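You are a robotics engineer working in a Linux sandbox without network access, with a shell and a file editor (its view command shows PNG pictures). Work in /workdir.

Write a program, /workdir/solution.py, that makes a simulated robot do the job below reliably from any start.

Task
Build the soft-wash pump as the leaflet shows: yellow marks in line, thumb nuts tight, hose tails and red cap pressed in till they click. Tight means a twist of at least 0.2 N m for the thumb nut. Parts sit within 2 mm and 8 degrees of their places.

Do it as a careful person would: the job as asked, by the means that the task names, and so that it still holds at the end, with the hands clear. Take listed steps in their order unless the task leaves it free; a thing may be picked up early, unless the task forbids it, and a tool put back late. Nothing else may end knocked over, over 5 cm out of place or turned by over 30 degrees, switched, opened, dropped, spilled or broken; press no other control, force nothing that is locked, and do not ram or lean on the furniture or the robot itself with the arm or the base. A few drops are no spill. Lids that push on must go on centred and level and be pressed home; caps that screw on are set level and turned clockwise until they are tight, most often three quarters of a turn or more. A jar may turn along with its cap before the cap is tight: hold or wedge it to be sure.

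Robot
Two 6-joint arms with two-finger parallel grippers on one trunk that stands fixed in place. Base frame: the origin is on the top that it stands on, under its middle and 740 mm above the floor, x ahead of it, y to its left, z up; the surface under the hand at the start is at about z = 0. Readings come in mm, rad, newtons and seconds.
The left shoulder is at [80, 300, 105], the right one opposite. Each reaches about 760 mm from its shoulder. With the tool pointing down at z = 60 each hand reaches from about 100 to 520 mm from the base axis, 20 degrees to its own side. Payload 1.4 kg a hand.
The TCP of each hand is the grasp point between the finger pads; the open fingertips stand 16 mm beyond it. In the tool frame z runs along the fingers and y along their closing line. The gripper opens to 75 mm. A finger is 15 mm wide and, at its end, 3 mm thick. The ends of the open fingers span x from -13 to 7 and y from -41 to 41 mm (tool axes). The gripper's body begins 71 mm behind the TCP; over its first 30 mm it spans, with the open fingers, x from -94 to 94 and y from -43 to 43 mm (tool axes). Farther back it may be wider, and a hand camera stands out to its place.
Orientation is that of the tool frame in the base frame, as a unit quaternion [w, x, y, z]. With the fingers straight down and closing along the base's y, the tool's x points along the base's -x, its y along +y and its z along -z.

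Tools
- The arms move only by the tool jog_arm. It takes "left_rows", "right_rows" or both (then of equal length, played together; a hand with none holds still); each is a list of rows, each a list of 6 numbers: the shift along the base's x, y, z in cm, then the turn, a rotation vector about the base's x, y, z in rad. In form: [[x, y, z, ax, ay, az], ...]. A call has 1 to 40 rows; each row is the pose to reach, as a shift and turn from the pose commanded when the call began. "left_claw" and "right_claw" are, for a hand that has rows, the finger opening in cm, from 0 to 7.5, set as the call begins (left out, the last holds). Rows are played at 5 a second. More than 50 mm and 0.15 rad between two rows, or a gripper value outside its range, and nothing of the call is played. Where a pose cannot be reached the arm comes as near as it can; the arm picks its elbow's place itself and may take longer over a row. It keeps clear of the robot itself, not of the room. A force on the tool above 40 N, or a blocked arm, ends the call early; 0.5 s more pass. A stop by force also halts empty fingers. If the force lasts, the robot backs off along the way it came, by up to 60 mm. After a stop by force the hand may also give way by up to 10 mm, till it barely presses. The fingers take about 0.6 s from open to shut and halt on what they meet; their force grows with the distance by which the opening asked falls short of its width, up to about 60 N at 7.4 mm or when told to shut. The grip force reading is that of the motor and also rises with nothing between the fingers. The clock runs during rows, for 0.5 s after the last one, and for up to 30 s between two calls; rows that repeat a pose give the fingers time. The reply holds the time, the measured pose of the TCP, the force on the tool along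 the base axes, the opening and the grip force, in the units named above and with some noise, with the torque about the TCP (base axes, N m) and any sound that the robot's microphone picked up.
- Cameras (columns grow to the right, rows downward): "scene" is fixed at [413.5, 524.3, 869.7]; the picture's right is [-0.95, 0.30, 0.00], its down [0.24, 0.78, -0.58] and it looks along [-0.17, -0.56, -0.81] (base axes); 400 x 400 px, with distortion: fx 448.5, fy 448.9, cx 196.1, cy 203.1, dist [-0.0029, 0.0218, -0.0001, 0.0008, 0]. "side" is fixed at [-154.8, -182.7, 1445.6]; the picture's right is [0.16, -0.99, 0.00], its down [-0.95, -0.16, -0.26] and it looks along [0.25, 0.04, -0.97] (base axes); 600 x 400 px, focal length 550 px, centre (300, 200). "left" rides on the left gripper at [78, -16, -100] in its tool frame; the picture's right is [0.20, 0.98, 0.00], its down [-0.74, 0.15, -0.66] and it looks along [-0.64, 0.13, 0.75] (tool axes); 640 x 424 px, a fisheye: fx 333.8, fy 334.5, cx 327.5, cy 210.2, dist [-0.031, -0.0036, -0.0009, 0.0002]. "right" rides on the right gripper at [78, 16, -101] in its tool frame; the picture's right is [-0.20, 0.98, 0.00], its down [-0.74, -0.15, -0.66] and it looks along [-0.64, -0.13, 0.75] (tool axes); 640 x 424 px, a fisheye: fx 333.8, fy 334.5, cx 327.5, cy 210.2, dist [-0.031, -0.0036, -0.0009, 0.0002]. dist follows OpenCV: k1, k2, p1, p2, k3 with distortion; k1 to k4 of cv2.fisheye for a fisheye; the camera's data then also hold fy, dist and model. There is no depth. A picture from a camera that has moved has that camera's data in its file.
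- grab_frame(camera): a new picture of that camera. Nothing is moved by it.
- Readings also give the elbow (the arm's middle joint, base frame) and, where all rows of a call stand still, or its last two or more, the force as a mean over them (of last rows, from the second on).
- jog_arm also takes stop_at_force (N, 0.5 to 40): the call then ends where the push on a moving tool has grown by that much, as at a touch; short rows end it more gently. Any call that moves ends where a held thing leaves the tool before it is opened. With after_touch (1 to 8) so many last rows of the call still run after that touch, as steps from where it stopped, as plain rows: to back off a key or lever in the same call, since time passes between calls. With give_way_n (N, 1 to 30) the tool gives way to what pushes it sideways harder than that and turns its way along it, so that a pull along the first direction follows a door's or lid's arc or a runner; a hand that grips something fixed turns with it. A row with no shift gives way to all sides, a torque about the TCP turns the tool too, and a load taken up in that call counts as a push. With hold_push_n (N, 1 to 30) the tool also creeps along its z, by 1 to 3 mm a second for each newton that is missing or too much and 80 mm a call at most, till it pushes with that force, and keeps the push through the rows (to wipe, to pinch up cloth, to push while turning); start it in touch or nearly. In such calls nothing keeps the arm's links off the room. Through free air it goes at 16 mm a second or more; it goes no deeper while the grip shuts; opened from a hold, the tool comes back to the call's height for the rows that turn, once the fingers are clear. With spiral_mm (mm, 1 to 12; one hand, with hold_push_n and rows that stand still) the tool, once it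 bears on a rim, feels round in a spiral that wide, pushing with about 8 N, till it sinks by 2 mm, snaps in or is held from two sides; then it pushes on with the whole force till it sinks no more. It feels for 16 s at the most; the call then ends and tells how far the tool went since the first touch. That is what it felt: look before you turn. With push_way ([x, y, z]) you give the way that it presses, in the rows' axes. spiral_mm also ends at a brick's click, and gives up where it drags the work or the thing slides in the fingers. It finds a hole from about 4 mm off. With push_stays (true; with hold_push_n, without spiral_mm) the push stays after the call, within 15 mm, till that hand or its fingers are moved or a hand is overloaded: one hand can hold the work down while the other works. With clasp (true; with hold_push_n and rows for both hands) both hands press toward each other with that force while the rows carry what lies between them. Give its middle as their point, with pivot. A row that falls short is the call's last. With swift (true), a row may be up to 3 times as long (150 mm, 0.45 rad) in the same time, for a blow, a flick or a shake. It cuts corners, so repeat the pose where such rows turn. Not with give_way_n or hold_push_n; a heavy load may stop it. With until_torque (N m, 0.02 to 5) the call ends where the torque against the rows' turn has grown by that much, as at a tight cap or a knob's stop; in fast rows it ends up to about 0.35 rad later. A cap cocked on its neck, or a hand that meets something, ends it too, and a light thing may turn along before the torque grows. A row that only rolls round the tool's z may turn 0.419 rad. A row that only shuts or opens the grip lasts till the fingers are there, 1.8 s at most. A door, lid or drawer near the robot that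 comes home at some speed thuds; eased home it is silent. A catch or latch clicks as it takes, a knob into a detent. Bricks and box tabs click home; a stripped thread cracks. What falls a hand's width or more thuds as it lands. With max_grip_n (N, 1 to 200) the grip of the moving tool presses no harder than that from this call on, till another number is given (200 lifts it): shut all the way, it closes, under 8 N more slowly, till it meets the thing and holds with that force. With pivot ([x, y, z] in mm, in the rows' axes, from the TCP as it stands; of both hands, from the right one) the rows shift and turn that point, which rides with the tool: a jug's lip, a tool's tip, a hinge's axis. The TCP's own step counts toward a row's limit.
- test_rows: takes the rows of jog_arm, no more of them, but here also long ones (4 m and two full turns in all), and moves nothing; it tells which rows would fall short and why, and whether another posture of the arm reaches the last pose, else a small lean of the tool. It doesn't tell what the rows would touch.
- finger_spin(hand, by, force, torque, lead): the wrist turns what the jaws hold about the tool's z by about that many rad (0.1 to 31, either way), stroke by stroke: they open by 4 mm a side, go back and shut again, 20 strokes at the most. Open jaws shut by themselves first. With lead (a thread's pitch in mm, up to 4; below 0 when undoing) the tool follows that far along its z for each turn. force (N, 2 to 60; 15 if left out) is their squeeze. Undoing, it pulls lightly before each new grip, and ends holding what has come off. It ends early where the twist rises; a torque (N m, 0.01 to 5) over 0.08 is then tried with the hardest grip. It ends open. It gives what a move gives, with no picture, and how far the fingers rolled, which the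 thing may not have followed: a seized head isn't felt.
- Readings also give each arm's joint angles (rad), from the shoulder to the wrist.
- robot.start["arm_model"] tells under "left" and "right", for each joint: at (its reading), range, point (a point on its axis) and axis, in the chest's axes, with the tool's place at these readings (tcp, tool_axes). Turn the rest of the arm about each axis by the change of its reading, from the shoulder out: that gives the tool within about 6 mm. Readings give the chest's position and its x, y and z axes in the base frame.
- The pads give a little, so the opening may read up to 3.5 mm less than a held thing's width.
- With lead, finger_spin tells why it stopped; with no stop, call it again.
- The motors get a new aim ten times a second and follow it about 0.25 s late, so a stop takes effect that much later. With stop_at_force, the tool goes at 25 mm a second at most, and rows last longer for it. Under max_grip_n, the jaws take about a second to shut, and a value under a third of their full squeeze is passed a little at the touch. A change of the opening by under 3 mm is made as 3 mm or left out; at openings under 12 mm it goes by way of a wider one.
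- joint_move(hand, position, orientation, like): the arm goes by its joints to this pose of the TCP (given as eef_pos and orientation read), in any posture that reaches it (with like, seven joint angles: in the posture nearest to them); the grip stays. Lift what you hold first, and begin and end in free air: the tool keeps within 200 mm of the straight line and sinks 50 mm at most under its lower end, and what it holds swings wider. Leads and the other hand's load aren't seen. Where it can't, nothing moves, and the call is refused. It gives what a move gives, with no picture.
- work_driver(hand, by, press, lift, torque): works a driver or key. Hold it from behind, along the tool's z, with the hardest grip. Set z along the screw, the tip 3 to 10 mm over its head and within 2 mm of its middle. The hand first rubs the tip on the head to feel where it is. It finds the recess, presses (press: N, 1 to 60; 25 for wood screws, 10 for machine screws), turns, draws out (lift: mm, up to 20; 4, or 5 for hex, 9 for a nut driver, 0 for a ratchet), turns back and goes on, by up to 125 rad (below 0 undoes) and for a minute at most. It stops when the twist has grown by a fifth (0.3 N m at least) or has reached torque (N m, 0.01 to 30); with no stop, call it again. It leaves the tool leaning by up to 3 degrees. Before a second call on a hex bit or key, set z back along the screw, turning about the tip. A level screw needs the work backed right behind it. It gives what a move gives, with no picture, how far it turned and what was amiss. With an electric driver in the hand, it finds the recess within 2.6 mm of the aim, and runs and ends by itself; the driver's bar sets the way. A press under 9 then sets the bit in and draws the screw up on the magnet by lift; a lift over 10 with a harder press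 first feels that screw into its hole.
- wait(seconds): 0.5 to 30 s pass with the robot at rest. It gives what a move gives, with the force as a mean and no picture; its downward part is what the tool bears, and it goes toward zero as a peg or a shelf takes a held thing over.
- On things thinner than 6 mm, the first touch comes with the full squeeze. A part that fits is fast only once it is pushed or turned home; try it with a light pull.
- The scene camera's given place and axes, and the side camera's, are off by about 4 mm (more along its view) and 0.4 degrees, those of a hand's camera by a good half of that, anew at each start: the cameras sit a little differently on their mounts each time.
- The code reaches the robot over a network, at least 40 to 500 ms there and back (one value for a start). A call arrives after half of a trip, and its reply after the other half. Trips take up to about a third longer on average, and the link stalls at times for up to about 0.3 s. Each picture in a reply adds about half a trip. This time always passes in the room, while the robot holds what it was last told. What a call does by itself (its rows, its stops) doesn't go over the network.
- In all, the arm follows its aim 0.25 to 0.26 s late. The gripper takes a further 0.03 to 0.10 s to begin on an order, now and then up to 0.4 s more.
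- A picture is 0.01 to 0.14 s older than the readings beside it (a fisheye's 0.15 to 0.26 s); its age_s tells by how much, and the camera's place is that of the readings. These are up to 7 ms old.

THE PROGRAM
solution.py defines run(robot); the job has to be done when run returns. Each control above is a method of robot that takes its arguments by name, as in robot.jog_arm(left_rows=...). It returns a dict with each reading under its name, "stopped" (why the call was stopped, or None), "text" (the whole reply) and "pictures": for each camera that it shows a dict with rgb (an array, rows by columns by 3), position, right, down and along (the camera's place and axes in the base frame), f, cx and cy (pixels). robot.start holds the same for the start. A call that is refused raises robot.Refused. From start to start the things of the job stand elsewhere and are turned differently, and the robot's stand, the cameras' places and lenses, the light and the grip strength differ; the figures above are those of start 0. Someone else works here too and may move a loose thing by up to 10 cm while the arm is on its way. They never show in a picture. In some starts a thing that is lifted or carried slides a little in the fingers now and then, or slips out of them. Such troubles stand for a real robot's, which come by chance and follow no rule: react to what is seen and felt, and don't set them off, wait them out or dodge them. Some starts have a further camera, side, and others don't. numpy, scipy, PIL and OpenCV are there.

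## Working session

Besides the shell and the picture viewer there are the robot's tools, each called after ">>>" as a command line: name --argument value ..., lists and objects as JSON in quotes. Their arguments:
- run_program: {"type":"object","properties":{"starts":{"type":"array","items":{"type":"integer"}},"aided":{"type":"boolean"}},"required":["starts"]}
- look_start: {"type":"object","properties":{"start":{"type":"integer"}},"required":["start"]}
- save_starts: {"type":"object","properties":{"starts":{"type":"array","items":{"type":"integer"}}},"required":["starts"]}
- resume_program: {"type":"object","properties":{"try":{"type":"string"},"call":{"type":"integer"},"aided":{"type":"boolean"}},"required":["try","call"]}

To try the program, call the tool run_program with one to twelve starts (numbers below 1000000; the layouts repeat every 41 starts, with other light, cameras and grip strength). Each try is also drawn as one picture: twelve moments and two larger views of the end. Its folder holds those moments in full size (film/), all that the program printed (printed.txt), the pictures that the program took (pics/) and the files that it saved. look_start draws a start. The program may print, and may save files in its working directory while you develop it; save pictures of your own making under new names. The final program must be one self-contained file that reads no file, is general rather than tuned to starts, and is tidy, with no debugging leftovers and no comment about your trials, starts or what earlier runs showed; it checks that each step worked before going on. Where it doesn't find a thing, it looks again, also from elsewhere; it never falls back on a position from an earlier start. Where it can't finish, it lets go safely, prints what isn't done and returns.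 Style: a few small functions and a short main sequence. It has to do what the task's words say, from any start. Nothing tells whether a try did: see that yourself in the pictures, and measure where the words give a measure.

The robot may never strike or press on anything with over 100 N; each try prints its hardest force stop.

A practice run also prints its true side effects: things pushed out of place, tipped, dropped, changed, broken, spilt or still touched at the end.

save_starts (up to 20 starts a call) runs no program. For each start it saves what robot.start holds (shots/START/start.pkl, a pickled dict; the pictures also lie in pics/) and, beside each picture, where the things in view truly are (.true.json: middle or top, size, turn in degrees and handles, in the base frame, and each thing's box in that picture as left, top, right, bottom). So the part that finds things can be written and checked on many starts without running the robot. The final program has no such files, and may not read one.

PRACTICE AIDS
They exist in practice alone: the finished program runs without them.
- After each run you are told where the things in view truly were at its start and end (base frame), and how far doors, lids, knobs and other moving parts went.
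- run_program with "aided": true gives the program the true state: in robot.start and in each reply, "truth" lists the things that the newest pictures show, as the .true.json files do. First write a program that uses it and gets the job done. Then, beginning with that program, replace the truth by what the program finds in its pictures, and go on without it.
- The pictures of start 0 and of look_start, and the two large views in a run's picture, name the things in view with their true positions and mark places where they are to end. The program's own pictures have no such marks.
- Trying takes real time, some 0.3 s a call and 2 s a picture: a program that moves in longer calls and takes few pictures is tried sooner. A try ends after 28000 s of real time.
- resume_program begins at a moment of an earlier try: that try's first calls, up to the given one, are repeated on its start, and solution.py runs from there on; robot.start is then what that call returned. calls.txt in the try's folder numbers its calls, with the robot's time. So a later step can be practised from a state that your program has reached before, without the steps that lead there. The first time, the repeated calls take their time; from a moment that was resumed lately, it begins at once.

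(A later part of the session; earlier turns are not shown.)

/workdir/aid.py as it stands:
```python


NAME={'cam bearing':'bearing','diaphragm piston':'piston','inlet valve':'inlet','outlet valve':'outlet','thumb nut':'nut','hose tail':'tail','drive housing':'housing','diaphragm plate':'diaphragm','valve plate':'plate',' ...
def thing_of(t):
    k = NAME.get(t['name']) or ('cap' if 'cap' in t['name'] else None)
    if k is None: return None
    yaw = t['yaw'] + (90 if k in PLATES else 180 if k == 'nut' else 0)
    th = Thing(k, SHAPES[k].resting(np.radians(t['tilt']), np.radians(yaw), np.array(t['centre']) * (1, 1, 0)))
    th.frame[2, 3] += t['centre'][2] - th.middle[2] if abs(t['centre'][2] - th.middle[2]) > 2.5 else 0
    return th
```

```bash
cd /workdir && wc -l src/*.py aid.py dbg.py && cat mk.sh && cat src/a_base.py src/b_shapes.py
```

```text
    95 src/a_base.py
   133 src/b_shapes.py
   153 src/c_vision.py
    70 src/d_chain.py
   211 src/e_arm.py
   121 src/f_scene.py
    91 src/g_moves.py
    96 src/h_calibration.py
   104 src/i_colour.py
   187 src/j_identify.py
    34 src/k_seats.py
    77 src/k_survey.py
   127 src/l_grasps.py
   128 src/m_handling.py
   134 src/n_seating.py
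    58 src/o_nuts.py
    63 src/p_pressing.py
    59 src/z_main.py
    10 aid.py
    71 dbg.py
  2022 total
#!/bin/bash
# mk.sh [test file] [checkpoint]: development build
cd /workdir; cat src/[a-y]_*.py aid.py ${1:-src/z_main.py} dbg.py > solution.py
if [ -n "$2" ]; then echo "SAVED = _zl.decompress(_b64.b64decode('$(python3 -c "import sys,zlib,base64;print(base64.b64encode(zlib.compress(open('$2','rb').read())).decode())")'))" >> solution.py
python3 -c "
import pickle,pickletools
for op,a,_ in pickletools.genops(open('$2','rb').read()):
    if op.name.startswith('BININT'): print('resume at call',a); break"
else echo "SAVED = None" >> solution.py; fi
python3 -m py_compile solution.py
"""Builds the soft-wash pump with two soft arms, guided by the hand cameras.

Lengths are in mm, angles in rad. A pose is a 4 x 4 matrix. The frame of a part has its origin in
the middle of the face that goes down in the pump, and z up along its axis.
"""
import contextlib
import copy
import functools
import itertools
from collections import namedtuple

import cv2
import numpy as np
from scipy.optimize import least_squares
from scipy.spatial.transform import Rotation

HANDS = ("left", "right")
UP = np.array([0.0, 0.0, 1.0])
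TOOL_DOWN = np.diag([-1.0, 1.0, -1.0])
THIRD = 2 * np.pi / 3


# ---------------------------------------------------------------- geometry

def rot(vector):
    return cv2.Rodrigues(np.array(vector, float))[0]


def rotvec(matrix):
    return Rotation.from_matrix(matrix).as_rotvec()


def pose(turn=None, place=(0, 0, 0)):
    out = np.eye(4)
    out[:3, :3] = np.eye(3) if turn is None else turn
    out[:3, 3] = place
    return out


def inv(frame):
    return pose(frame[:3, :3].T, -frame[:3, 3] @ frame[:3, :3])


def apply(frame, points):
    return np.asarray(points, float) @ frame[:3, :3].T + frame[:3, 3]


def shifted(frame, by):
    return pose(frame[:3, :3], frame[:3, 3] + by)


def twisted(frame, twist):
    """The frame shifted by twist[:3] and turned about its own origin by twist[3:]."""
    return pose(rot(twist[3:]) @ frame[:3, :3], frame[:3, 3] + twist[:3])


def between(start, end):
    return np.r_[end[:3, 3] - start[:3, 3], rotvec(end[:3, :3] @ start[:3, :3].T)]


def turned(frame, vector, about):
    return pose(rot(vector), about) @ shifted(frame, -np.asarray(about, float))


def unit(vector):
    return vector / (np.linalg.norm(vector, axis=-1, keepdims=True) + 1e-12)


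def polar(radius, angle, height=0.0):
    return np.array([radius * np.cos(angle), radius * np.sin(angle), height])


def heading(vector):
    return np.arctan2(vector[1], vector[0])


def wrap(angle, period=2 * np.pi):
    return (angle + period / 2) % period - period / 2


def standing(place, yaw=0.0):
    return pose(rot(UP * yaw), place)


def aligned(frame, axis):
    """The frame turned the shortest way about its origin so that its z lies along the axis."""
    cross = np.cross(frame[:3, 2], axis)
    angle = np.arctan2(np.linalg.norm(cross), frame[:3, 2] @ axis)
    way = unit(cross) if np.linalg.norm(cross) > 1e-9 else frame[:3, 0]
    return twisted(frame, np.r_[0, 0, 0, way * angle])


def lean(frame):
    return np.arccos(np.clip(frame[2, 2], -1, 1))


# ---------------------------------------------------------------- the parts

class Shape:
    """A body made of upright cylinders (x, y, low, high, radius) with round holes (x, y, height, radius)."""

    def __init__(self, solids, holes=(), bore=0.0):
        self.solids = np.array(solids, float)
        self.bore = bore
        self.radius = (np.hypot(*self.solids[:, :2].T) + self.solids[:, 4]).max()
        self.height = self.solids[:, 3].max()
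        rims = [(x, y, z, r) for x, y, low, high, r in solids for z in (low, high)] + list(holes)
        points, tangents = [], []
        for x, y, z, r in rims:
            angles = np.linspace(0, 2 * np.pi, int(12 + 2 * r), endpoint=False)
            points += [polar(r, a, z) + (x, y, 0) for a in angles]
            tangents += [polar(1, a + np.pi / 2) for a in angles]
        self.rims, self.tangents = np.array(points), np.array(tangents)

    def edges(self, eye):
        """Points and directions of the rims and of the outline seen from the eye."""
        points, tangents = [self.rims], [self.tangents]
        for x, y, low, high, r in self.solids:
            away = eye[:2] - (x, y)
            spread = np.arccos(min(1.0, r / (np.hypot(*away) + 1e-6)))
            count = int(2 + (high - low) / 2)
            rise = np.outer(low + (high - low) * (np.arange(count) + 0.5) / count, UP)
            for side in (-1, 1):
                points.append(polar(r, heading(away) + side * spread) + (x, y, 0) + rise)
                tangents.append(np.tile(UP, (count, 1)))
        return np.vstack(points), np.vstack(tangents)

    def hides(self, eye, points, skin=0.35):
        """Which of the points lie behind or inside the body, seen from the eye."""
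        x, y, low, high, r = self.solids.T
        way = points - eye
        way[:, 2] = np.where(np.abs(way[:, 2]) < 1e-6, 1e-6, way[:, 2])
        square = (way[:, :2] ** 2).sum(1)[:, None] + 1e-9
        middle = -(way[:, :1] * (eye[0] - x) + way[:, 1:2] * (eye[1] - y)) / square
        miss = ((eye[0] - x) ** 2 + (eye[1] - y) ** 2) / square - middle ** 2
        half = np.sqrt(np.maximum((r - skin) ** 2 / square - miss, 0))
        ends = (low + skin - eye[2]) / way[:, 2:], (high - skin - eye[2]) / way[:, 2:]
        enter = np.maximum(np.maximum(middle - half, np.minimum(*ends)), 0)
        leave = np.minimum(np.minimum(middle + half, np.maximum(*ends)), 1)
        hit = enter < leave
        if self.bore:
            free = np.sqrt(np.maximum((self.bore + skin) ** 2 / square - miss, 0))
            hit &= (enter < middle - free) | (leave > middle + free)
        return hit.any(1)

    def resting(self, tilt, yaw, place):
        """The body's frame when it rests at this tilt with its middle over the place."""
        turn = rot(UP * yaw) @ rot((0, tilt, 0))
        return pose(turn, place - turn[:, 2] * (1, 1, 0) * self.height / 2 - UP * (self.rims @ turn[2]).min())

    def balls(self, frame):
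        """Balls (x, y, z, radius) along the body's rims, placed by the frame."""
        points = apply(frame, self.rims[::6])
        return np.c_[points, np.ones(len(points))]

    def distance(self, points):
        x, y, low, high, r = self.solids.T
        out = np.hypot(points[..., :1] - x, points[..., 1:2] - y)
        out = np.maximum(out - r, self.bore - out) if self.bore else out - r
        over = np.maximum(points[..., 2:] - high, low - points[..., 2:])
        return (np.hypot(np.maximum(out, 0), np.maximum(over, 0)) + np.minimum(np.maximum(out, over), 0)).min(-1)


class Block:
    """A convex body: a box, with further faces (normal, point) cut off."""

    def __init__(self, low, high, *cuts):
        faces = [(e, high) for e in np.eye(3)] + [(-e, low) for e in np.eye(3)] + list(cuts)
        self.normals = unit(np.array([normal for normal, _ in faces], float))
        self.offsets = (self.normals * [point for _, point in faces]).sum(1)

    def distance(self, points):
        return (points @ self.normals.T - self.offsets).max(-1)

    def hides(self, eye, points, skin=0.0):
        height, rate = self.offsets - skin - self.normals @ eye, (points - eye) @ self.normals.T + 1e-9
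        enter = np.where(rate < 0, height / rate, 0).max(1).clip(0)
        return enter < np.where(rate > 0, height / rate, 1).min(1).clip(None, 1)


def ring(radius, first, *rest, count=3):
    return [(*polar(radius, first + k * THIRD)[:2], *rest) for k in range(count)]


def stack(*steps):
    """Cylinders on one axis, from (height, radius) pairs going up."""
    tops = np.cumsum([height for height, _ in steps])
    return [(0, 0, top - height, top, radius) for top, (height, radius) in zip(tops, steps)]


STUD_CIRCLE, STUD_TOP = 43.0, 70.5
SHAPES = {
    "motor": Shape([(0, 0, -10, 0, 52), (0, 0, 0, 12.5, 4.9)] + ring(STUD_CIRCLE, 0, 0, STUD_TOP, 2.6)),
    "housing": Shape(stack((20, 52)), ring(STUD_CIRCLE, 0, 20, 3.25) + [(0, 0, 20, 34), (0, 0, 0, 34)], bore=34),
    "diaphragm": Shape(stack((4, 52), (11.6, 7.9)), ring(STUD_CIRCLE, 0, 4, 3.3) + ring(25, THIRD / 2, 4, 5.85)),
    "plate": Shape(stack((20, 52), (10, 10.9)),
                   ring(STUD_CIRCLE, 0, 20, 3.3) + ring(25, THIRD / 2, 20, 6.25) + [(0, 0, 30, 6.4)]),
    "cover": Shape(stack((20, 52), (16, 19), (8, 6.9)) + ring(37, -THIRD / 2, 20, 30.5, 9.9, count=2),
                   ring(STUD_CIRCLE, 0, 20, 3.3) + ring(37, -THIRD / 2, 30.5, 5.8, count=2)),
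    "bearing": Shape(stack((12, 16)), [(0, 0, 12, r) for r in (5.3, 8.3, 13.45)], bore=5.3),
    "piston": Shape(stack((6.8, 5.15), (8.8, 8.9)), [(0, 0, 15.6, 5.4)]),
    "inlet": Shape(stack((6, 5.25), (10, 7.7))),
    "outlet": Shape(stack((6, 5.25), (10, 7.7))),
    "nut": Shape(stack((20, 5.85), (12, 12.8)), [(0, 0, 0, 3.2), (0, 0, 32, 3.2)]),
    "tail": Shape(stack((10, 5.2), (12, 8.25), (20, 5.4)), [(0, 0, 42, 3.2)]),
    "cap": Shape(stack((23.6, 15.6))),
}

# The bearing's steel mirrors the mat: only its face has a hue of its own.
COLOURED = dict(SHAPES, bearing=Shape([(0, 0, 11, 12, 13.5)]))

# For each kind: its hue, the share of it that has that hue, and the tilts at which it rests, the likeliest first.
Kind = namedtuple("Kind", "hue share rests")
LEVEL, FLIPPED = np.pi / 2, np.pi
KINDS = {
    "housing": Kind("grey", 0.65, [0]),
    "diaphragm": Kind("orange", 0.95, [0]),
    "plate": Kind("grey", 1.0, [0]),
    "cover": Kind("blue", 0.9, [0]),
    "bearing": Kind("red", 0.44, [0]),
    "piston": Kind("grey", 0.95, [0, LEVEL, FLIPPED]),
    "inlet": Kind("green", 0.8, [0, LEVEL, FLIPPED]),
    "outlet": Kind("blue", 0.85, [0, LEVEL, FLIPPED]),
    "nut": Kind("brass", 0.8, [LEVEL, 1.24, 0, FLIPPED]),
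    "tail": Kind("grey", 0.95, [1.71, 0]),
    "cap": Kind("red", 0.82, [0, LEVEL]),
}
PLATES = ("housing", "diaphragm", "plate", "cover")
```

```bash
cd /workdir && cat src/c_vision.py src/d_chain.py
```

```text
# ---------------------------------------------------------------- pictures

class Shot:
    """A picture of a hand camera, with the pose from which it was taken."""

    def __init__(self, picture):
        self.rgb = cv2.GaussianBlur(picture["rgb"].astype(np.float32), (0, 0), 0.7)
        self.focal = np.array([picture["f"], picture["fy"]])
        self.centre = np.array([picture["cx"], picture["cy"]])
        self.bend = np.r_[np.array(picture["dist"])[::-1], 1.0]
        axes = np.array([picture["right"], picture["down"], picture["along"]]).T
        self.read = pose(Rotation.from_matrix(axes).as_matrix(), picture["position"])
        self.frame = self.read
        self.masked = np.zeros(self.rgb.shape[:2], bool)
        self.arm = self.angles = self.hues = None
        self.fingers = []

    def placed(self):
        """Sets the camera's pose by what is now known of the arm's errors."""
        self.frame = self.arm.tool(self.angles) @ self.arm.lens()
        return self

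    def close_up(self):
        """The same shot for things between the fingers, which hide only what lies behind them."""
        view, tool = copy.copy(self), self.arm.tool(self.angles)
        view.masked = np.zeros_like(self.masked)
        view.fingers = [(block, tool @ at) for block, at in self.arm.fingers(self.gap + 1)]
        return view

    def project(self, points):
        local = apply(inv(self.frame), np.atleast_2d(points))
        angle = np.arctan2(np.hypot(local[:, 0], local[:, 1]), local[:, 2])
        angle = np.minimum(angle, 1.5)
        return unit(local[:, :2]) * (angle * np.polyval(self.bend, angle ** 2))[:, None] * self.focal + self.centre

    def rays(self, pixels):
        flat = (np.atleast_2d(pixels) - self.centre) / self.focal
        angle = size = np.hypot(flat[:, 0], flat[:, 1])
        for _ in range(6):
            angle = size / np.polyval(self.bend, angle ** 2)
        return np.c_[unit(flat) * np.sin(angle)[:, None], np.cos(angle)] @ self.frame[:3, :3].T

    def on_level(self, pixels, height):
        rays = self.rays(pixels)
        return self.frame[:3, 3] + rays * ((height - self.frame[2, 3]) / np.minimum(rays[:, 2:], -1e-3))

    def shows(self, pixels):
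        rows, columns = self.masked.shape
        column, row = np.round(pixels).astype(int).T
        inside = (column > 2) & (column < columns - 3) & (row > 2) & (row < rows - 3)
        inside &= np.hypot(*((pixels - self.centre) / self.focal).T) < 0.97
        return inside & ~self.masked[row.clip(0, rows - 1), column.clip(0, columns - 1)]

    def sample(self, pixels, image=None):
        pixels = pixels.astype(np.float32)
        return cv2.remap(self.rgb if image is None else image, pixels[..., 0], pixels[..., 1], cv2.INTER_CUBIC,
                         borderMode=cv2.BORDER_REPLICATE)

    def outline(self, bodies, others=()):
        """The edges of the bodies that are in view: their points, pixels and normals in the picture."""
        eye = self.frame[:3, 3]
        found = [(frame, *shape.edges(apply(inv(frame), eye))) for shape, frame in bodies]
        points = np.vstack([apply(frame, p) for frame, p, _ in found])
        tangents = np.vstack([t @ frame[:3, :3].T for frame, _, t in found])
        pixels = self.project(points)
        seen = self.shows(pixels)
        for group, skin in ((bodies, 0.35), ([*others, *self.fingers], -1.5)):
            for shape, frame in group:
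                seen[seen] = ~shape.hides(apply(inv(frame), eye), apply(inv(frame), points[seen]), skin)
        along = unit(self.project(points[seen] + 0.1 * tangents[seen]) - pixels[seen])
        return points[seen], pixels[seen], along[:, ::-1] * (-1, 1)

    def nearest_edges(self, pixels, normals, reach):
        """Along each normal, the offset to the most likely edge and how strong that edge is."""
        steps = np.arange(-reach - 1, reach + 1.01, 0.5)
        line = pixels[:, None] + steps[:, None] * normals[:, None]
        side = (normals[:, ::-1] * (-1, 1))[:, None]
        profile = sum(self.sample(line + k * side) for k in (-1.2, 0, 1.2)) / 3
        slope = np.linalg.norm(profile[:, 2:] - profile[:, :-2], axis=2)
        before, at, after = slope[:, :-2], slope[:, 1:-1], slope[:, 2:]
        merit = ((at > before) & (at >= after)) * np.minimum(at, 20) * np.exp(-(steps[2:-2] / reach) ** 2)
        best = np.arange(len(pixels)), merit.argmax(1)
        fine = 0.25 * (before - after)[best] / np.minimum((before + after - 2 * at)[best], -1e-6)
        return steps[2:-2][best[1]] + fine.clip(-0.25, 0.25), at[best] * (merit[best] > 0)

    def best_shift(self, pixels, normals, reach, slack=3):
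        """The shift of an outline at which it meets the most edges that run its way, and its score."""
        low = np.floor(pixels.min(0)).astype(int) - reach - 4
        size = np.ceil(pixels.max(0)).astype(int) + reach + 5 - low
        window = cv2.warpAffine(self.rgb, np.c_[np.eye(2), -low], tuple(size), borderMode=cv2.BORDER_REPLICATE)
        dx, dy = (cv2.Sobel(window, -1, *order, scale=0.125) for order in ((1, 0), (0, 1)))
        xx, xy, yy = (dx * dx).sum(2), (dx * dy).sum(2), (dy * dy).sum(2)
        strength, way = np.sqrt(xx + yy), 0.5 * np.arctan2(2 * xy, xx - yy)
        strength = strength / (strength + 4)
        bins = np.round(np.arctan2(normals[:, 1], normals[:, 0]) * 12 / np.pi).astype(int) % 12
        total = np.zeros((2 * reach + 1,) * 2, np.float32)
        for k in np.unique(bins):
            match = strength * np.cos(way - k * np.pi / 12) ** 8
            match = cv2.blur(cv2.dilate(match, np.ones((slack, slack))), (3, 3))
            for column, row in np.round(pixels[bins == k] - low).astype(int):
                total += match[row - reach:row + reach + 1, column - reach:column + reach + 1]
        row, column = np.unravel_index(total.argmax(), total.shape)
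        return np.array([column - reach, row - reach]), total.max() / len(pixels)


class Fit:
    """A pose found in pictures, what they tell about it, and the share of edges that were met."""

    def __init__(self, frame, information, share, count):
        self.frame, self.information, self.share, self.count = frame, information, share, count


def fit_edges(shots, bodies, frame, spread, reaches=(6, 4, 3, 2, 2), others=(), guess=None):
    """Moves the frame, in which the bodies are given, till their edges lie on those of the pictures.

    spread is how far the frame may be from the guess: six standard deviations or an information matrix.
    """
    guess = frame if guess is None else guess
    prior = spread if np.ndim(spread) == 2 else np.diag(np.array(spread, float) ** -2)
    for reach in reaches:
        rows, offsets, strengths = [], [], []
        for shot in shots:
            points, pixels, normals = shot.outline([(shape, frame @ at) for shape, at in bodies], others)
            if len(points):
                offset, strength = shot.nearest_edges(pixels, normals, reach)
                slope = np.stack([((shot.project(points + 0.1 * e) - pixels) * normals).sum(1) * 10
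                                  for e in np.eye(3)], 1)
                rows.append(np.c_[slope, np.cross(points - frame[:3, 3], slope)])
                offsets.append(offset)
                strengths.append(strength)
        if sum(map(len, offsets)) < 8:
            return Fit(frame, np.zeros((6, 6)), 0.0, 0)
        rows, offsets, strengths = np.vstack(rows), np.concatenate(offsets), np.concatenate(strengths)
        step, pull = np.zeros(6), prior @ between(frame, guess)
        for soft in (1.0, 0.6, 0.35, 0.25, 0.25):
            misses = offsets - rows @ step
            weights = np.clip((strengths - 2) / 8, 0, 1) / (1 + (misses / (soft * reach)) ** 2) ** 2
            information = rows.T @ (rows * weights[:, None])
            step = np.linalg.solve(information + prior, rows.T @ (weights * offsets) + pull)
        frame = twisted(frame, step)
    return Fit(frame, information, np.mean((np.abs(misses) < 0.9) & (strengths > 2.5)), len(misses))


def search_edges(shot, bodies, frame, reach, others=(), slack=3):
    """The frame swung about the camera to where the bodies' edges match best, and the score there."""
    _, pixels, normals = shot.outline([(shape, frame @ at) for shape, at in bodies], others)
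    if len(pixels) < 8:
        return frame, 0.0
    shift, score = shot.best_shift(pixels, normals, reach, slack)
    old, new = shot.rays([pixels.mean(0), pixels.mean(0) + shift])
    return turned(frame, np.cross(old, new), shot.frame[:3, 3]), score


# ---------------------------------------------------------------- kinematics

def spins(axis, angles):
    """Turns about the x, y or z axis (0, 1, 2), one for each angle."""
    out = np.zeros(np.shape(angles) + (3, 3))
    i, j = (axis + 1) % 3, (axis + 2) % 3
    out[..., axis, axis] = 1
    out[..., i, i] = out[..., j, j] = np.cos(angles)
    out[..., j, i] = np.sin(angles)
    out[..., i, j] = -out[..., j, i]
    return out


class Chain:
    """The six joints of an arm. All angles are zero with the arm straight up, and count about z, y, y, y, x, z."""

    AXES = (2, 1, 1, 1, 0, 2)
    LEAST_BEND = 0.45

    def __init__(self, model, chest):
        used = [0, 1, 3, 4, 5, 6]
        at, ranges, points, axes = (np.array(model[key], float)[used] for key in ("at", "range", "point", "axis"))
        zero = np.array([0, 0, 0, 0, np.pi / 2, 0])
        moved, joints, signs = np.eye(4), [], []
        for k in range(6):
            joints.append(apply(moved, points[k]) + chest)
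            signs.append(np.sign((moved[:3, :3] @ axes[k])[self.AXES[k]]))
            moved = moved @ turned(np.eye(4), unit(axes[k]) * (zero[k] - at[k]), points[k])
        self.limits = np.sort((ranges - zero[:, None]) * np.array(signs)[:, None], axis=1)
        self.limits[2, 0] = self.LEAST_BEND
        self.base = joints[0] * (1, 1, 0)
        wrist = np.array([joints[5][0], self.base[1], joints[4][2]])
        path = [self.base, *joints[1:4], wrist, wrist, apply(moved, model["tcp"]) + chest]
        self.links = np.diff(path, axis=0) * (1, 0, 1)

    def joints(self, angles):
        """The turn of the tool, and the places of the base, shoulder, elbow, wrist (three) and tool."""
        angles = np.asarray(angles)
        turn, places = np.eye(3), [np.broadcast_to(self.base, angles.shape[:-1] + (3,))]
        for k, axis in enumerate(self.AXES):
            turn = turn @ spins(axis, angles[..., k])
            places.append(places[-1] + turn @ self.links[k])
        return turn, np.stack(places, -2)

    def forward(self, angles):
        turn, places = self.joints(angles)
        out = np.zeros(turn.shape[:-2] + (4, 4))
        out[..., :3, :3], out[..., :3, 3], out[..., 3, 3] = turn, places[..., -1, :], 1
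        return out

    def inverse(self, frames):
        """The angles for tool poses; out of reach, the elbow's lies beyond its limit."""
        wrist = frames[..., :3, 3] - frames[..., :3, :3] @ self.links[5] - self.base
        swing = np.arctan2(wrist[..., 1], wrist[..., 0])
        local = spins(2, -swing) @ frames[..., :3, :3]
        pitch = np.arctan2(local[..., 0, 2], local[..., 2, 2]) % (2 * np.pi)
        side = -np.arcsin(np.clip(local[..., 1, 2], -1, 1))
        roll = np.arctan2(local[..., 1, 0], local[..., 1, 1])
        out = np.hypot(wrist[..., 0], wrist[..., 1]) - self.links[0, 0] - self.links[3, 2] * np.sin(pitch)
        rise = wrist[..., 2] - self.links[0, 2] - self.links[3, 2] * np.cos(pitch)
        upper, fore = np.linalg.norm(self.links[1:3], axis=1)
        bend = np.arccos(np.clip((out ** 2 + rise ** 2 - upper ** 2 - fore ** 2) / (2 * upper * fore), -1, 1))
        shoulder = np.arctan2(out, rise) - np.arctan2(fore * np.sin(bend), upper + fore * np.cos(bend))
        elbow = np.where(bend > 0, bend - np.arctan2(self.links[2, 0], self.links[2, 2]), -1.0)
        return np.stack([swing, shoulder, elbow, pitch - shoulder - elbow, side, roll], -1)

    def room(self, angles):
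        """How far the joint that is nearest to a limit is from it; a nearly straight elbow counts as a limit."""
        return np.minimum(angles - self.limits[:, 0], self.limits[:, 1] - angles).min(-1)
```

```bash
cd /workdir && cat src/e_arm.py src/f_scene.py src/g_moves.py
```

```text
# ---------------------------------------------------------------- the arms

FINGER = np.array([(16, -3, 2), (-10, -32, 7), (-45, -88, 21), (-54, -100, 24), (-68, -100, 24)], float)
FINGER_EDGE = 7.0


def finger_balls():
    """Balls (x, y, z, radius) that fill a finger, whose sections are (z, least x, thickness)."""
    balls = []
    for z in (14.5, 11, 7, 2, -4, -12, -22, -33, -45, -57):
        least, thick = (np.interp(-z, -FINGER[:, 0], FINGER[:, k]) for k in (1, 2))
        radius = max(1.5, thick / 2)
        balls += [(x, radius, z, radius) for x in np.linspace(least + radius, FINGER_EDGE - radius, 3 if z > 5 else 5)]
    for z in np.arange(-14, -68, -6.5):
        least, thick = (np.interp(-z, -FINGER[:, 0], FINGER[:, k]) for k in (1, 2))
        balls += [(FINGER_EDGE - 2, 2, z, 2), (FINGER_EDGE - 2, thick - 2, z, 2), (least + 2, 2, z, 2)]
    return np.array(balls)


def finger_blocks():
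    blocks = []
    for (front, least, thin), (back, wide, thick) in zip(FINGER[:2], FINGER[1:]):
        blocks.append(Block((wide, 0, back), (FINGER_EDGE, thick, front),
                            ((back - front, 0, least - wide), (least, 0, front)),
                            ((0, front - back, thick - thin), (0, thin, front))))
    return blocks


FINGER_BALLS, FINGER_BLOCKS = finger_balls(), finger_blocks()
BODY_BALLS = np.array([(x, y, -76, 12) for x in np.linspace(-88, -3, 6) for y in (-34, -12, 12, 34)]
                      + [(-44, 0, z, 32) for z in (-105, -135)] + [(-86, 0, -90, 18)]
                      + [(x, 0, -112, 16) for x in (5, 30, 55)], float)


class Arm:
    """An arm's moves and readings, and the errors between these readings and the room."""

    # joint zeros, camera shift and turn, sag of joints 2 to 5, shift and turn of the arm's foot
    SPREAD = np.r_[[0.04] * 6, [2.5] * 3, [0.005] * 3, [0.008] * 4, 8, 8, 3, 0.015, 0.015, 0.003]
    USUAL = np.r_[np.zeros(12), 0.004, 0.008, 0.003, 0.01, np.zeros(6)]
    SHAKE = np.array([0.8, 1.0, -1.0, 1.0, 1.0, 1.0])
    STIFFNESS = 1000 * np.array([80, 80, 80, 12, 12, 11.0])

    def __init__(self, robot, name):
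        self.robot, self.name = robot, name
        self.side = 1 if name == "left" else -1
        self.chain = Chain(robot.start["arm_model"][name], np.array(robot.start["chest position"]))
        self.errors, self.clicks = self.USUAL, 0
        self.take(robot.start)
        self.aim = self.angles
        self.mount = inv(self.chain.forward(self.angles)) @ Shot(robot.start["pictures"][name]).read
        self.held = self.home = self.mat_colour = None

    def take(self, reply):
        turn = Rotation.from_quat(np.roll(reply[self.name + "_orientation"], -1)).as_matrix()
        self.angles = self.chain.inverse(pose(turn, reply[self.name + "_eef_pos"]))
        self.gap = reply[self.name + "_finger_gap"]
        self.force = np.array(reply[self.name + "_wrist_force"])
        self.clicks += any(sound in reply.get("text", "") for sound in ("snap", "click"))
        self.reply = reply

    def slack(self, angles, errors):
        """How far the joints truly are from their readings: their zeros, and their sag under the arm's weight."""
        turn, places = self.chain.joints(angles)
        hand = places[..., 4, :] + 60 * turn[..., 2]
        pitch = spins(2, angles[..., 0])
        side = pitch @ spins(1, angles[..., 1:4].sum(-1))

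        def lever(joint, weight, axis=pitch[..., 1]):
            return (np.cross(weight - places[..., joint, :], -UP) * axis).sum(-1)

        elbow, wrist = places[..., 2, :], places[..., 3, :]
        levers = [(lever(1, hand) + 0.8 * lever(1, wrist) + 0.8 * lever(1, elbow)) / 400,
                  (lever(2, hand) + 0.8 * lever(2, wrist)) / 300, lever(3, hand) / 130, lever(4, hand, side[..., 0]) / 60]
        out = np.zeros(angles.shape) + errors[:6]
        out[..., 1:5] += np.stack(levers, -1) * errors[12:16]
        return out

    def foot(self, errors):
        return turned(pose(None, errors[16:19]), errors[19:22], self.chain.base)

    def tool(self, angles=None, errors=None):
        """Where the tool truly is at these readings."""
        angles = self.angles if angles is None else angles
        errors = self.errors if errors is None else errors
        return self.foot(errors) @ self.chain.forward(angles + self.slack(angles, errors))

    def lens(self, errors=None):
        return twisted(self.mount, (self.errors if errors is None else errors)[6:12])

    def solve(self, frames):
        """The readings at which the tool truly has these poses."""
        angles = self.chain.inverse(inv(self.foot(self.errors)) @ frames)
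        return angles - self.slack(angles, self.errors)

    def within_limits(self, angles):
        return np.clip(angles, *(self.chain.limits + (0.05, -0.05)).T)

    def bend(self, angles, point, force):
        """How far the joints' aim has to lie beyond the angles for a point of the tool to push with the force."""
        places = self.tool(angles + 1e-3 * np.eye(7, 6))[:, :3] @ np.r_[point, 1]
        return (places[:6] - places[6]) @ force / 1e-3 / self.STIFFNESS

    def rows(self, path):
        start = self.chain.forward(self.aim)
        rows = [between(start, frame) * (0.1, 0.1, 0.1, 1, 1, 1) for frame in self.chain.forward(np.array(path))]
        return {self.name + "_rows": np.array(rows).tolist()}

    def may_reach(self, frame):
        """Whether the robot lets the tool come to this pose, which it does not close to its own body."""
        inward = 6 * unit(self.chain.base - frame[:3, 3])
        text = self.robot.test_rows(**self.rows(np.linspace(self.aim, self.solve(shifted(frame, inward)), 5)[1:]))["text"]
        return "body" not in text or "no clear posture" not in text

    def play(self, path, **options):
        """Plays joint angles as rows; tells whether all of them were played."""
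        for first in range(0, len(path), 40):
            part = path[first:first + 40]
            self.take(self.robot.jog_arm(**self.rows(part), **options))
            if self.reply["stopped"] or "out of reach" in self.reply["text"] or "the measured one" in self.reply["text"]:
                self.aim = self.angles
                return False
            self.aim = part[-1]
        return True

    def stretch(self, start, end, pace=1.0):
        """Joint angles from start to end, in steps that one row may take."""
        frames = self.chain.forward(np.linspace(start, end, 9))
        steps = np.abs([between(a, b) for a, b in zip(frames, frames[1:])])
        size = max(np.linalg.norm(steps[:, :3], axis=1).max() / 42, np.linalg.norm(steps[:, 3:], axis=1).max() / 0.135)
        return np.linspace(start, end, int(8 * size / pace) + 2)[1:]

    def sweep(self, *stops, pace=1.0):
        stops = (self.aim,) + stops
        rows = []
        for start, end in zip(stops, stops[1:]):
            if np.abs(end - start).max() > 1e-6:
                steps = self.stretch(start, end, pace)
                before = steps[-2] if len(steps) > 1 else start
                rows += [0.6 * start + 0.4 * steps[0], *steps[:-1], 0.35 * before + 0.65 * end, end]
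        return self.play(rows + [stops[-1]])

    def tremor(self, sizes):
        """Small swings of all joints, to and fro from row to row."""
        return np.outer(np.asarray(sizes) * (-1) ** np.arange(len(sizes)), self.SHAKE)

    def settle(self, size=0.02, count=10):
        """Shakes the joints free of their friction, less and less, so that they come to rest on their aim."""
        done = self.play(self.aim + self.tremor(np.r_[np.linspace(size, 0, count + 1), 0]))
        miss = self.angles - self.aim
        self.aim = self.aim + miss * np.interp(np.abs(miss), (0.002, 0.008), (0.5, 1))
        return done

    def glide(self, frame, step=8.0, shake=0.008, **options):
        """Moves the tool straight to the pose, with a tremor that keeps the joints from sticking."""
        start = self.tool(self.aim)
        twist = between(start, frame)
        count = int(max(np.linalg.norm(twist[:3]) / step, np.linalg.norm(twist[3:]) / 0.08)) + 2
        path = self.solve(np.array([twisted(start, twist * share) for share in np.linspace(0, 1, count + 1)[1:]]))
        return self.play([*(path + self.tremor([shake] * count)), path[-1]], **options)

    def reach(self, frame, within=1.5):
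        """Brings the tool to the pose as exactly as the joints' friction allows."""
        for _ in range(4):
            self.glide(frame, 4)
            note(None, 'miss', between(self.tool(), frame) * DEG)
            if np.linalg.norm(self.tool()[:3, 3] - frame[:3, 3]) < within:
                break
            self.settle(0.014, 6)

    def grip(self, gap, rows=4, **options):
        self.play([self.aim] * rows, **{self.name + "_claw": float(np.clip(gap, 0, 75)) / 10}, **options)

    def shot(self):
        shot = Shot(self.robot.grab_frame(camera=self.name)["pictures"][self.name])
        shot.arm, shot.angles, shot.gap = self, self.angles, self.gap
        shot.frame = self.lens()
        shot.masked = self.own_outline(shot)
        return shot.placed()

    def own_outline(self, shot):
        """The pixels that the hand covers, in a shot whose frame is given in the tool's axes."""
        blocks = [[(x, y, z) for x in (9, -100) for y in (-46, 0, 46) for z in (-65, -110)]]
        for side, sections in itertools.product((-1, 1), zip(FINGER, FINGER[1:])):
            blocks.append([(x, side * (self.gap / 2 + y), z) for z, least, thick in sections
                           for x in (least, FINGER_EDGE) for y in (0, thick)])
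        mask = np.zeros(shot.masked.shape, np.uint8)
        for block in blocks:
            cv2.fillConvexPoly(mask, cv2.convexHull(shot.project(block).round().astype(np.int32)), 1)
        return cv2.dilate(mask, np.ones((7, 7))) > 0

    def fingers(self, gap):
        """The fingers as bodies in the tool's axes."""
        return [(block, pose(np.diag([1, side, 1]), (0, side * gap / 2, 0))) for side in (-1, 1) for block in FINGER_BLOCKS]

    def load(self):
        return None if self.held is None else self.held.shape.balls(self.held.frame)

    def balls(self, angles, gap, load=None):
        """The middles of balls that fill the hand and the arm at these readings, and their radii."""
        fingers = FINGER_BALLS + (0, gap / 2, 0, 0)
        hand = np.vstack([fingers, fingers * (1, -1, 1, 1), BODY_BALLS, (88, -18 * self.side, -108, 21)])
        hand = hand if load is None else np.vstack([load, hand])
        turn, places = self.chain.joints(angles + self.slack(angles, self.errors))
        middles = places[..., 6:, :] + hand[:, :3] @ np.swapaxes(turn, -1, -2)
        links = np.r_[np.eye(7)[3:5], np.linspace(np.eye(7)[2], np.eye(7)[3], 5)[:-1]] @ places
        motor = places[..., 4, :] + 64 * unit(np.cross(places[..., 4, :] - places[..., 3, :], spins(2, angles[..., 0])[..., 1]))
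        middles = np.concatenate([middles, motor[..., None, :], links], -2)
        return apply(self.foot(self.errors), middles), np.r_[hand[:, 3], 44, 50, 46, [44] * 4]


# ---------------------------------------------------------------- the bench

# What is fixed to the bench, measured from the point of its top that lies under the motor.
FLANGE, RACK_TOP, FAR = 102.0, 15.0, 2000.0
MAT_GRACE = 2.5  # the fingertips may brush the mat
MAT = Block((-400, -600, -FAR), (370, 600, FAR))
RACK = Block((-72, -314, -FAR), (80, -114, RACK_TOP))
STAND = Block((-61, -61, -FAR), (61, 61, 9))
POST = Block((-42, -42, -FAR), (42, 42, FLANGE - 10))
WALLS = [Block((-FAR, -FAR, -FAR), (FAR, -610, FAR)), Block((375, -FAR, -FAR), (FAR, FAR, FAR)),
         Block((-FAR, 680, -FAR), (FAR, FAR, 320))]
# The leaflet, from the middle of its lower edge, and the room in which it stands.
LEAFLET = Block((0, -210, -FAR), (195, 210, 272), ((-0.906, 0, 0.423), (0, 0, 0)))
LEAFLET_ROOM = Block((120, -300, -FAR), (FAR, 300, 290), ((-0.906, 0, 0.423), (120, 0, 0)))
# The robot's own mast, and the foot of an arm.
MAST = Shape(stack((FAR, 52)))
ARM_POST = Shape(stack((130, 48)))
ARM_PLATE = Block((-38, -102, -FAR), (38, 102, 6))


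class Thing:
    def __init__(self, kind, frame):
        self.kind, self.frame, self.shape = kind, frame, SHAPES[kind]
        self.body = [(self.shape, np.eye(4))]
        self.sightings, self.close_ups, self.failed_grasps = [], [], []

    @property
    def middle(self):
        return apply(self.frame, UP * self.shape.height / 2)


class Scene:
    """What is known of the bench: the motor, the parts that are built on it and those that lie about."""

    def __init__(self, robot):
        self.robot = robot
        self.arms = [Arm(robot, name) for name in HANDS]
        self.motor = self.leaflet = None
        self.built = [(SHAPES["motor"], np.eye(4))]
        self.done = 0
        self.loose, self.last_seen = [], None
        self.landmarks = []
        self.dice = np.random.default_rng(1)

    def other(self, arm):
        return self.arms[arm is self.arms[0]]

    def ground(self):
        return standing(self.motor.frame[:3, 3] * (1, 1, 0), heading(self.motor.frame[:3, 0]))

    def pump(self):
        return [(shape, self.motor.frame @ at) for shape, at in self.built]

    def trays(self):
        """The low, flat furniture that parts can lie on."""
        return [(RACK, self.ground())] + [(ARM_PLATE, pose(None, arm.chain.base)) for arm in self.arms]

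    def uprights(self):
        robot = [(MAST, np.eye(4))] + [(ARM_POST, pose(None, arm.chain.base)) for arm in self.arms]
        leaflet = (LEAFLET_ROOM, self.ground()) if self.leaflet is None else (LEAFLET, self.ground() @ self.leaflet)
        return [(block, self.ground()) for block in (POST, *WALLS)] + robot + [leaflet]

    def furniture(self):
        return self.trays() + self.uprights() + [(STAND, self.ground())]

    def level(self, place):
        """The height of the bench, or of the tray that lies there."""
        over = [block.offsets[2] for block, frame in self.trays() if block.distance(apply(inv(frame), place * (1, 1, 0))) < 0]
        return max(over, default=0.0)

    def bodies(self, skip=None):
        return self.pump() + [(thing.shape, thing.frame) for thing in self.loose if thing is not skip]

    def crowds(self, thing):
        """Whether the thing would lie inside one that is known."""
        return any(shape.distance(apply(inv(frame), thing.middle)) < 3 for shape, frame in self.bodies())

    def gaps(self, points, radii, bodies, enough=40.0, floor=True):
        """How far each ball is from the bench, its furniture and the bodies."""
        flat, radii = points.reshape(-1, 3), np.broadcast_to(radii, points.shape[:-1]).ravel()
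        least = np.minimum(flat[:, 2] + MAT_GRACE if floor else FAR, radii + enough)
        low, high = flat.min(0), flat.max(0)
        for shape, frame in self.furniture() + bodies:
            near = slice(None)
            if isinstance(shape, Shape) and shape is not MAST:
                size = np.hypot(shape.radius, shape.height) + enough
                if np.linalg.norm(frame[:3, 3] - frame[:3, 3].clip(low, high)) > size + radii.max():
                    continue
                near = ((flat - frame[:3, 3]) ** 2).sum(1) < (size + radii) ** 2
            least[near] = np.minimum(least[near], shape.distance(apply(inv(frame), flat[near])))
        return (least - radii).reshape(points.shape[:-1])

    def clearance(self, arm, angles, gap, bodies=None, load=None, parked=False):
        """For each posture, how far the arm and its load (balls in the tool's axes) keep from everything."""
        points, radii = arm.balls(angles, gap, load)
        radii = radii + np.where(radii > 13, 6, 0)
        least = self.gaps(points, radii, self.bodies() if bodies is None else bodies).min(-1)
        big = radii > 13
        points, radii = points[:, big], radii[big]
        other = self.other(arm)
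        centres, sizes = other.balls(other.home if parked else other.aim, other.gap)
        near = (sizes > 7) & (np.linalg.norm(centres - centres.clip(points.min((0, 1)), points.max((0, 1))), axis=1) < 160)
        for centre, size in zip(centres[near], sizes[near]):
            least = np.minimum(least, (np.linalg.norm(points - centre, axis=-1) - radii).min(-1) - size - 25)
        places = arm.chain.joints(angles)[1]
        for share in np.linspace(0, 0.8, 5):
            upper = places[:, 1:2] + share * (places[:, 2:3] - places[:, 1:2])
            least = np.minimum(least, (np.linalg.norm(points - upper, axis=-1) - radii)[:, :-6].min(-1) - 45)
        return least

    def in_sight(self, eye, points, bodies=()):
        return ~hidden(eye, points, self.furniture() + list(bodies))


def hidden(eye, points, bodies, skin=0.0):
    out = np.zeros(len(points), bool)
    for shape, frame in bodies:
        out |= shape.hides(apply(inv(frame), eye), apply(inv(frame), points), skin)
    return out


# ---------------------------------------------------------------- moving about

TUCKED = np.array([0.0, -0.1, 1.3, 1.4, 0.0, 0.0])


class Trouble(Exception):
    """A step that did not work."""


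def way_is_free(scene, arm, stops):
    """Whether the arm keeps well clear on its way, and no nearer at the ends than it has to."""
    path = np.vstack([stops[0]] + [arm.stretch(a, b, 0.45) for a, b in zip(stops, stops[1:])])
    clear = scene.clearance(arm, path, arm.gap, load=arm.load())
    run = np.r_[0, np.cumsum(np.linalg.norm(np.diff(arm.tool(path)[:, :3, 3], axis=0), axis=1))]
    wanted = np.minimum(clear[0] + 0.1 * run, clear[-1] + 0.1 * (run[-1] - run)) - 4
    return (clear >= np.minimum(wanted, 20)).all()


def lifted(scene, arm, angles):
    """The posture raised straight up till the arm is well clear, as far as its joints allow."""
    frames = np.array([shifted(arm.tool(angles), UP * height) for height in range(12, 90, 12)])
    postures = np.vstack([angles, arm.within_limits(arm.solve(frames))])
    clear = scene.clearance(arm, postures, arm.gap, load=arm.load())
    clear[np.logical_or.accumulate(clear < clear[0] - 3)] = -FAR
    return postures[np.argmax(clear.clip(None, 28))]


def route(scene, arm, start, goal):
    """Stops on a free way to the goal: straight, or drawn in toward the tucked posture."""
    for attempt in range(60):
        drawn = [end + min(1.0, 0.25 * attempt) * scene.dice.uniform(0.5, 1) * (TUCKED - end) * (0, 1, 1, 1, 0.5, 0)
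                 + scene.dice.normal(0, min(0.3, 0.02 * max(0, attempt - 4)), 6) for end in (start, goal)]
        stops = [start, *(arm.within_limits(q) for q in drawn if attempt), goal]
        if way_is_free(scene, arm, stops):
            return stops
    return None


def travel(scene, arm, goal):
    """Lifts the hand clear, takes it over the goal and lowers it there."""
    for _ in range(3):
        stops = route(scene, arm, lifted(scene, arm, arm.aim), lifted(scene, arm, goal))
        if stops is not None and arm.sweep(*stops, goal):
            return
    raise Trouble(f"the {arm.name} arm found no free way")


def park(scene, arm):
    """Tucks the arm in and swings it as far out of the way as the room allows."""
    if arm.home is None:
        postures = TUCKED + np.outer(np.linspace(0.8, 0, 5) * arm.side, np.eye(6)[0])
        arm.home = postures[np.argmax(scene.clearance(arm, postures, 75).clip(None, 25))]
    if np.abs(arm.home - arm.aim).max() > 0.1:
        travel(scene, arm, arm.home)


def take_turn(scene, arm, gap=None):
    """Parks the other arm, lifts this one clear and opens its fingers to the gap."""
    park(scene, scene.other(arm))
    arm.sweep(lifted(scene, arm, arm.aim))
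    if gap is not None:
        arm.grip(gap, rows=3)


def view_postures(scene, arm, target, distance, rise=(0.7, 1.4), count=5000):
    """Free postures from which the hand's camera has the target in the clear part of its picture."""
    draw = scene.dice.uniform
    ray = spins(2, draw(-np.pi, np.pi, count)) @ spins(1, np.pi / 2 + draw(*rise, count))
    aside = spins(0, draw(-0.44, -0.3, count)) @ spins(1, draw(-0.3, 0.3, count))
    frames = np.tile(np.eye(4), (count, 1, 1))
    frames[:, :3, :3] = ray @ spins(2, draw(-np.pi, np.pi, count)) @ aside
    frames[:, :3, 3] = target - ray[:, :, 2] * draw(*distance, (count, 1))
    angles = arm.solve(frames @ inv(arm.lens()))
    angles = angles[arm.chain.room(angles) > 0.1][:150]
    if len(angles):
        angles = angles[scene.clearance(arm, angles, arm.gap, load=arm.load()) > 20]
    return angles


def look(scene, arm):
    shot = arm.shot()
    shot.others = scene.other(arm).angles
    return shot


def look_from(scene, arm, angles):
    travel(scene, arm, angles)
    arm.settle(0.015, 6)
    return look(scene, arm)
```

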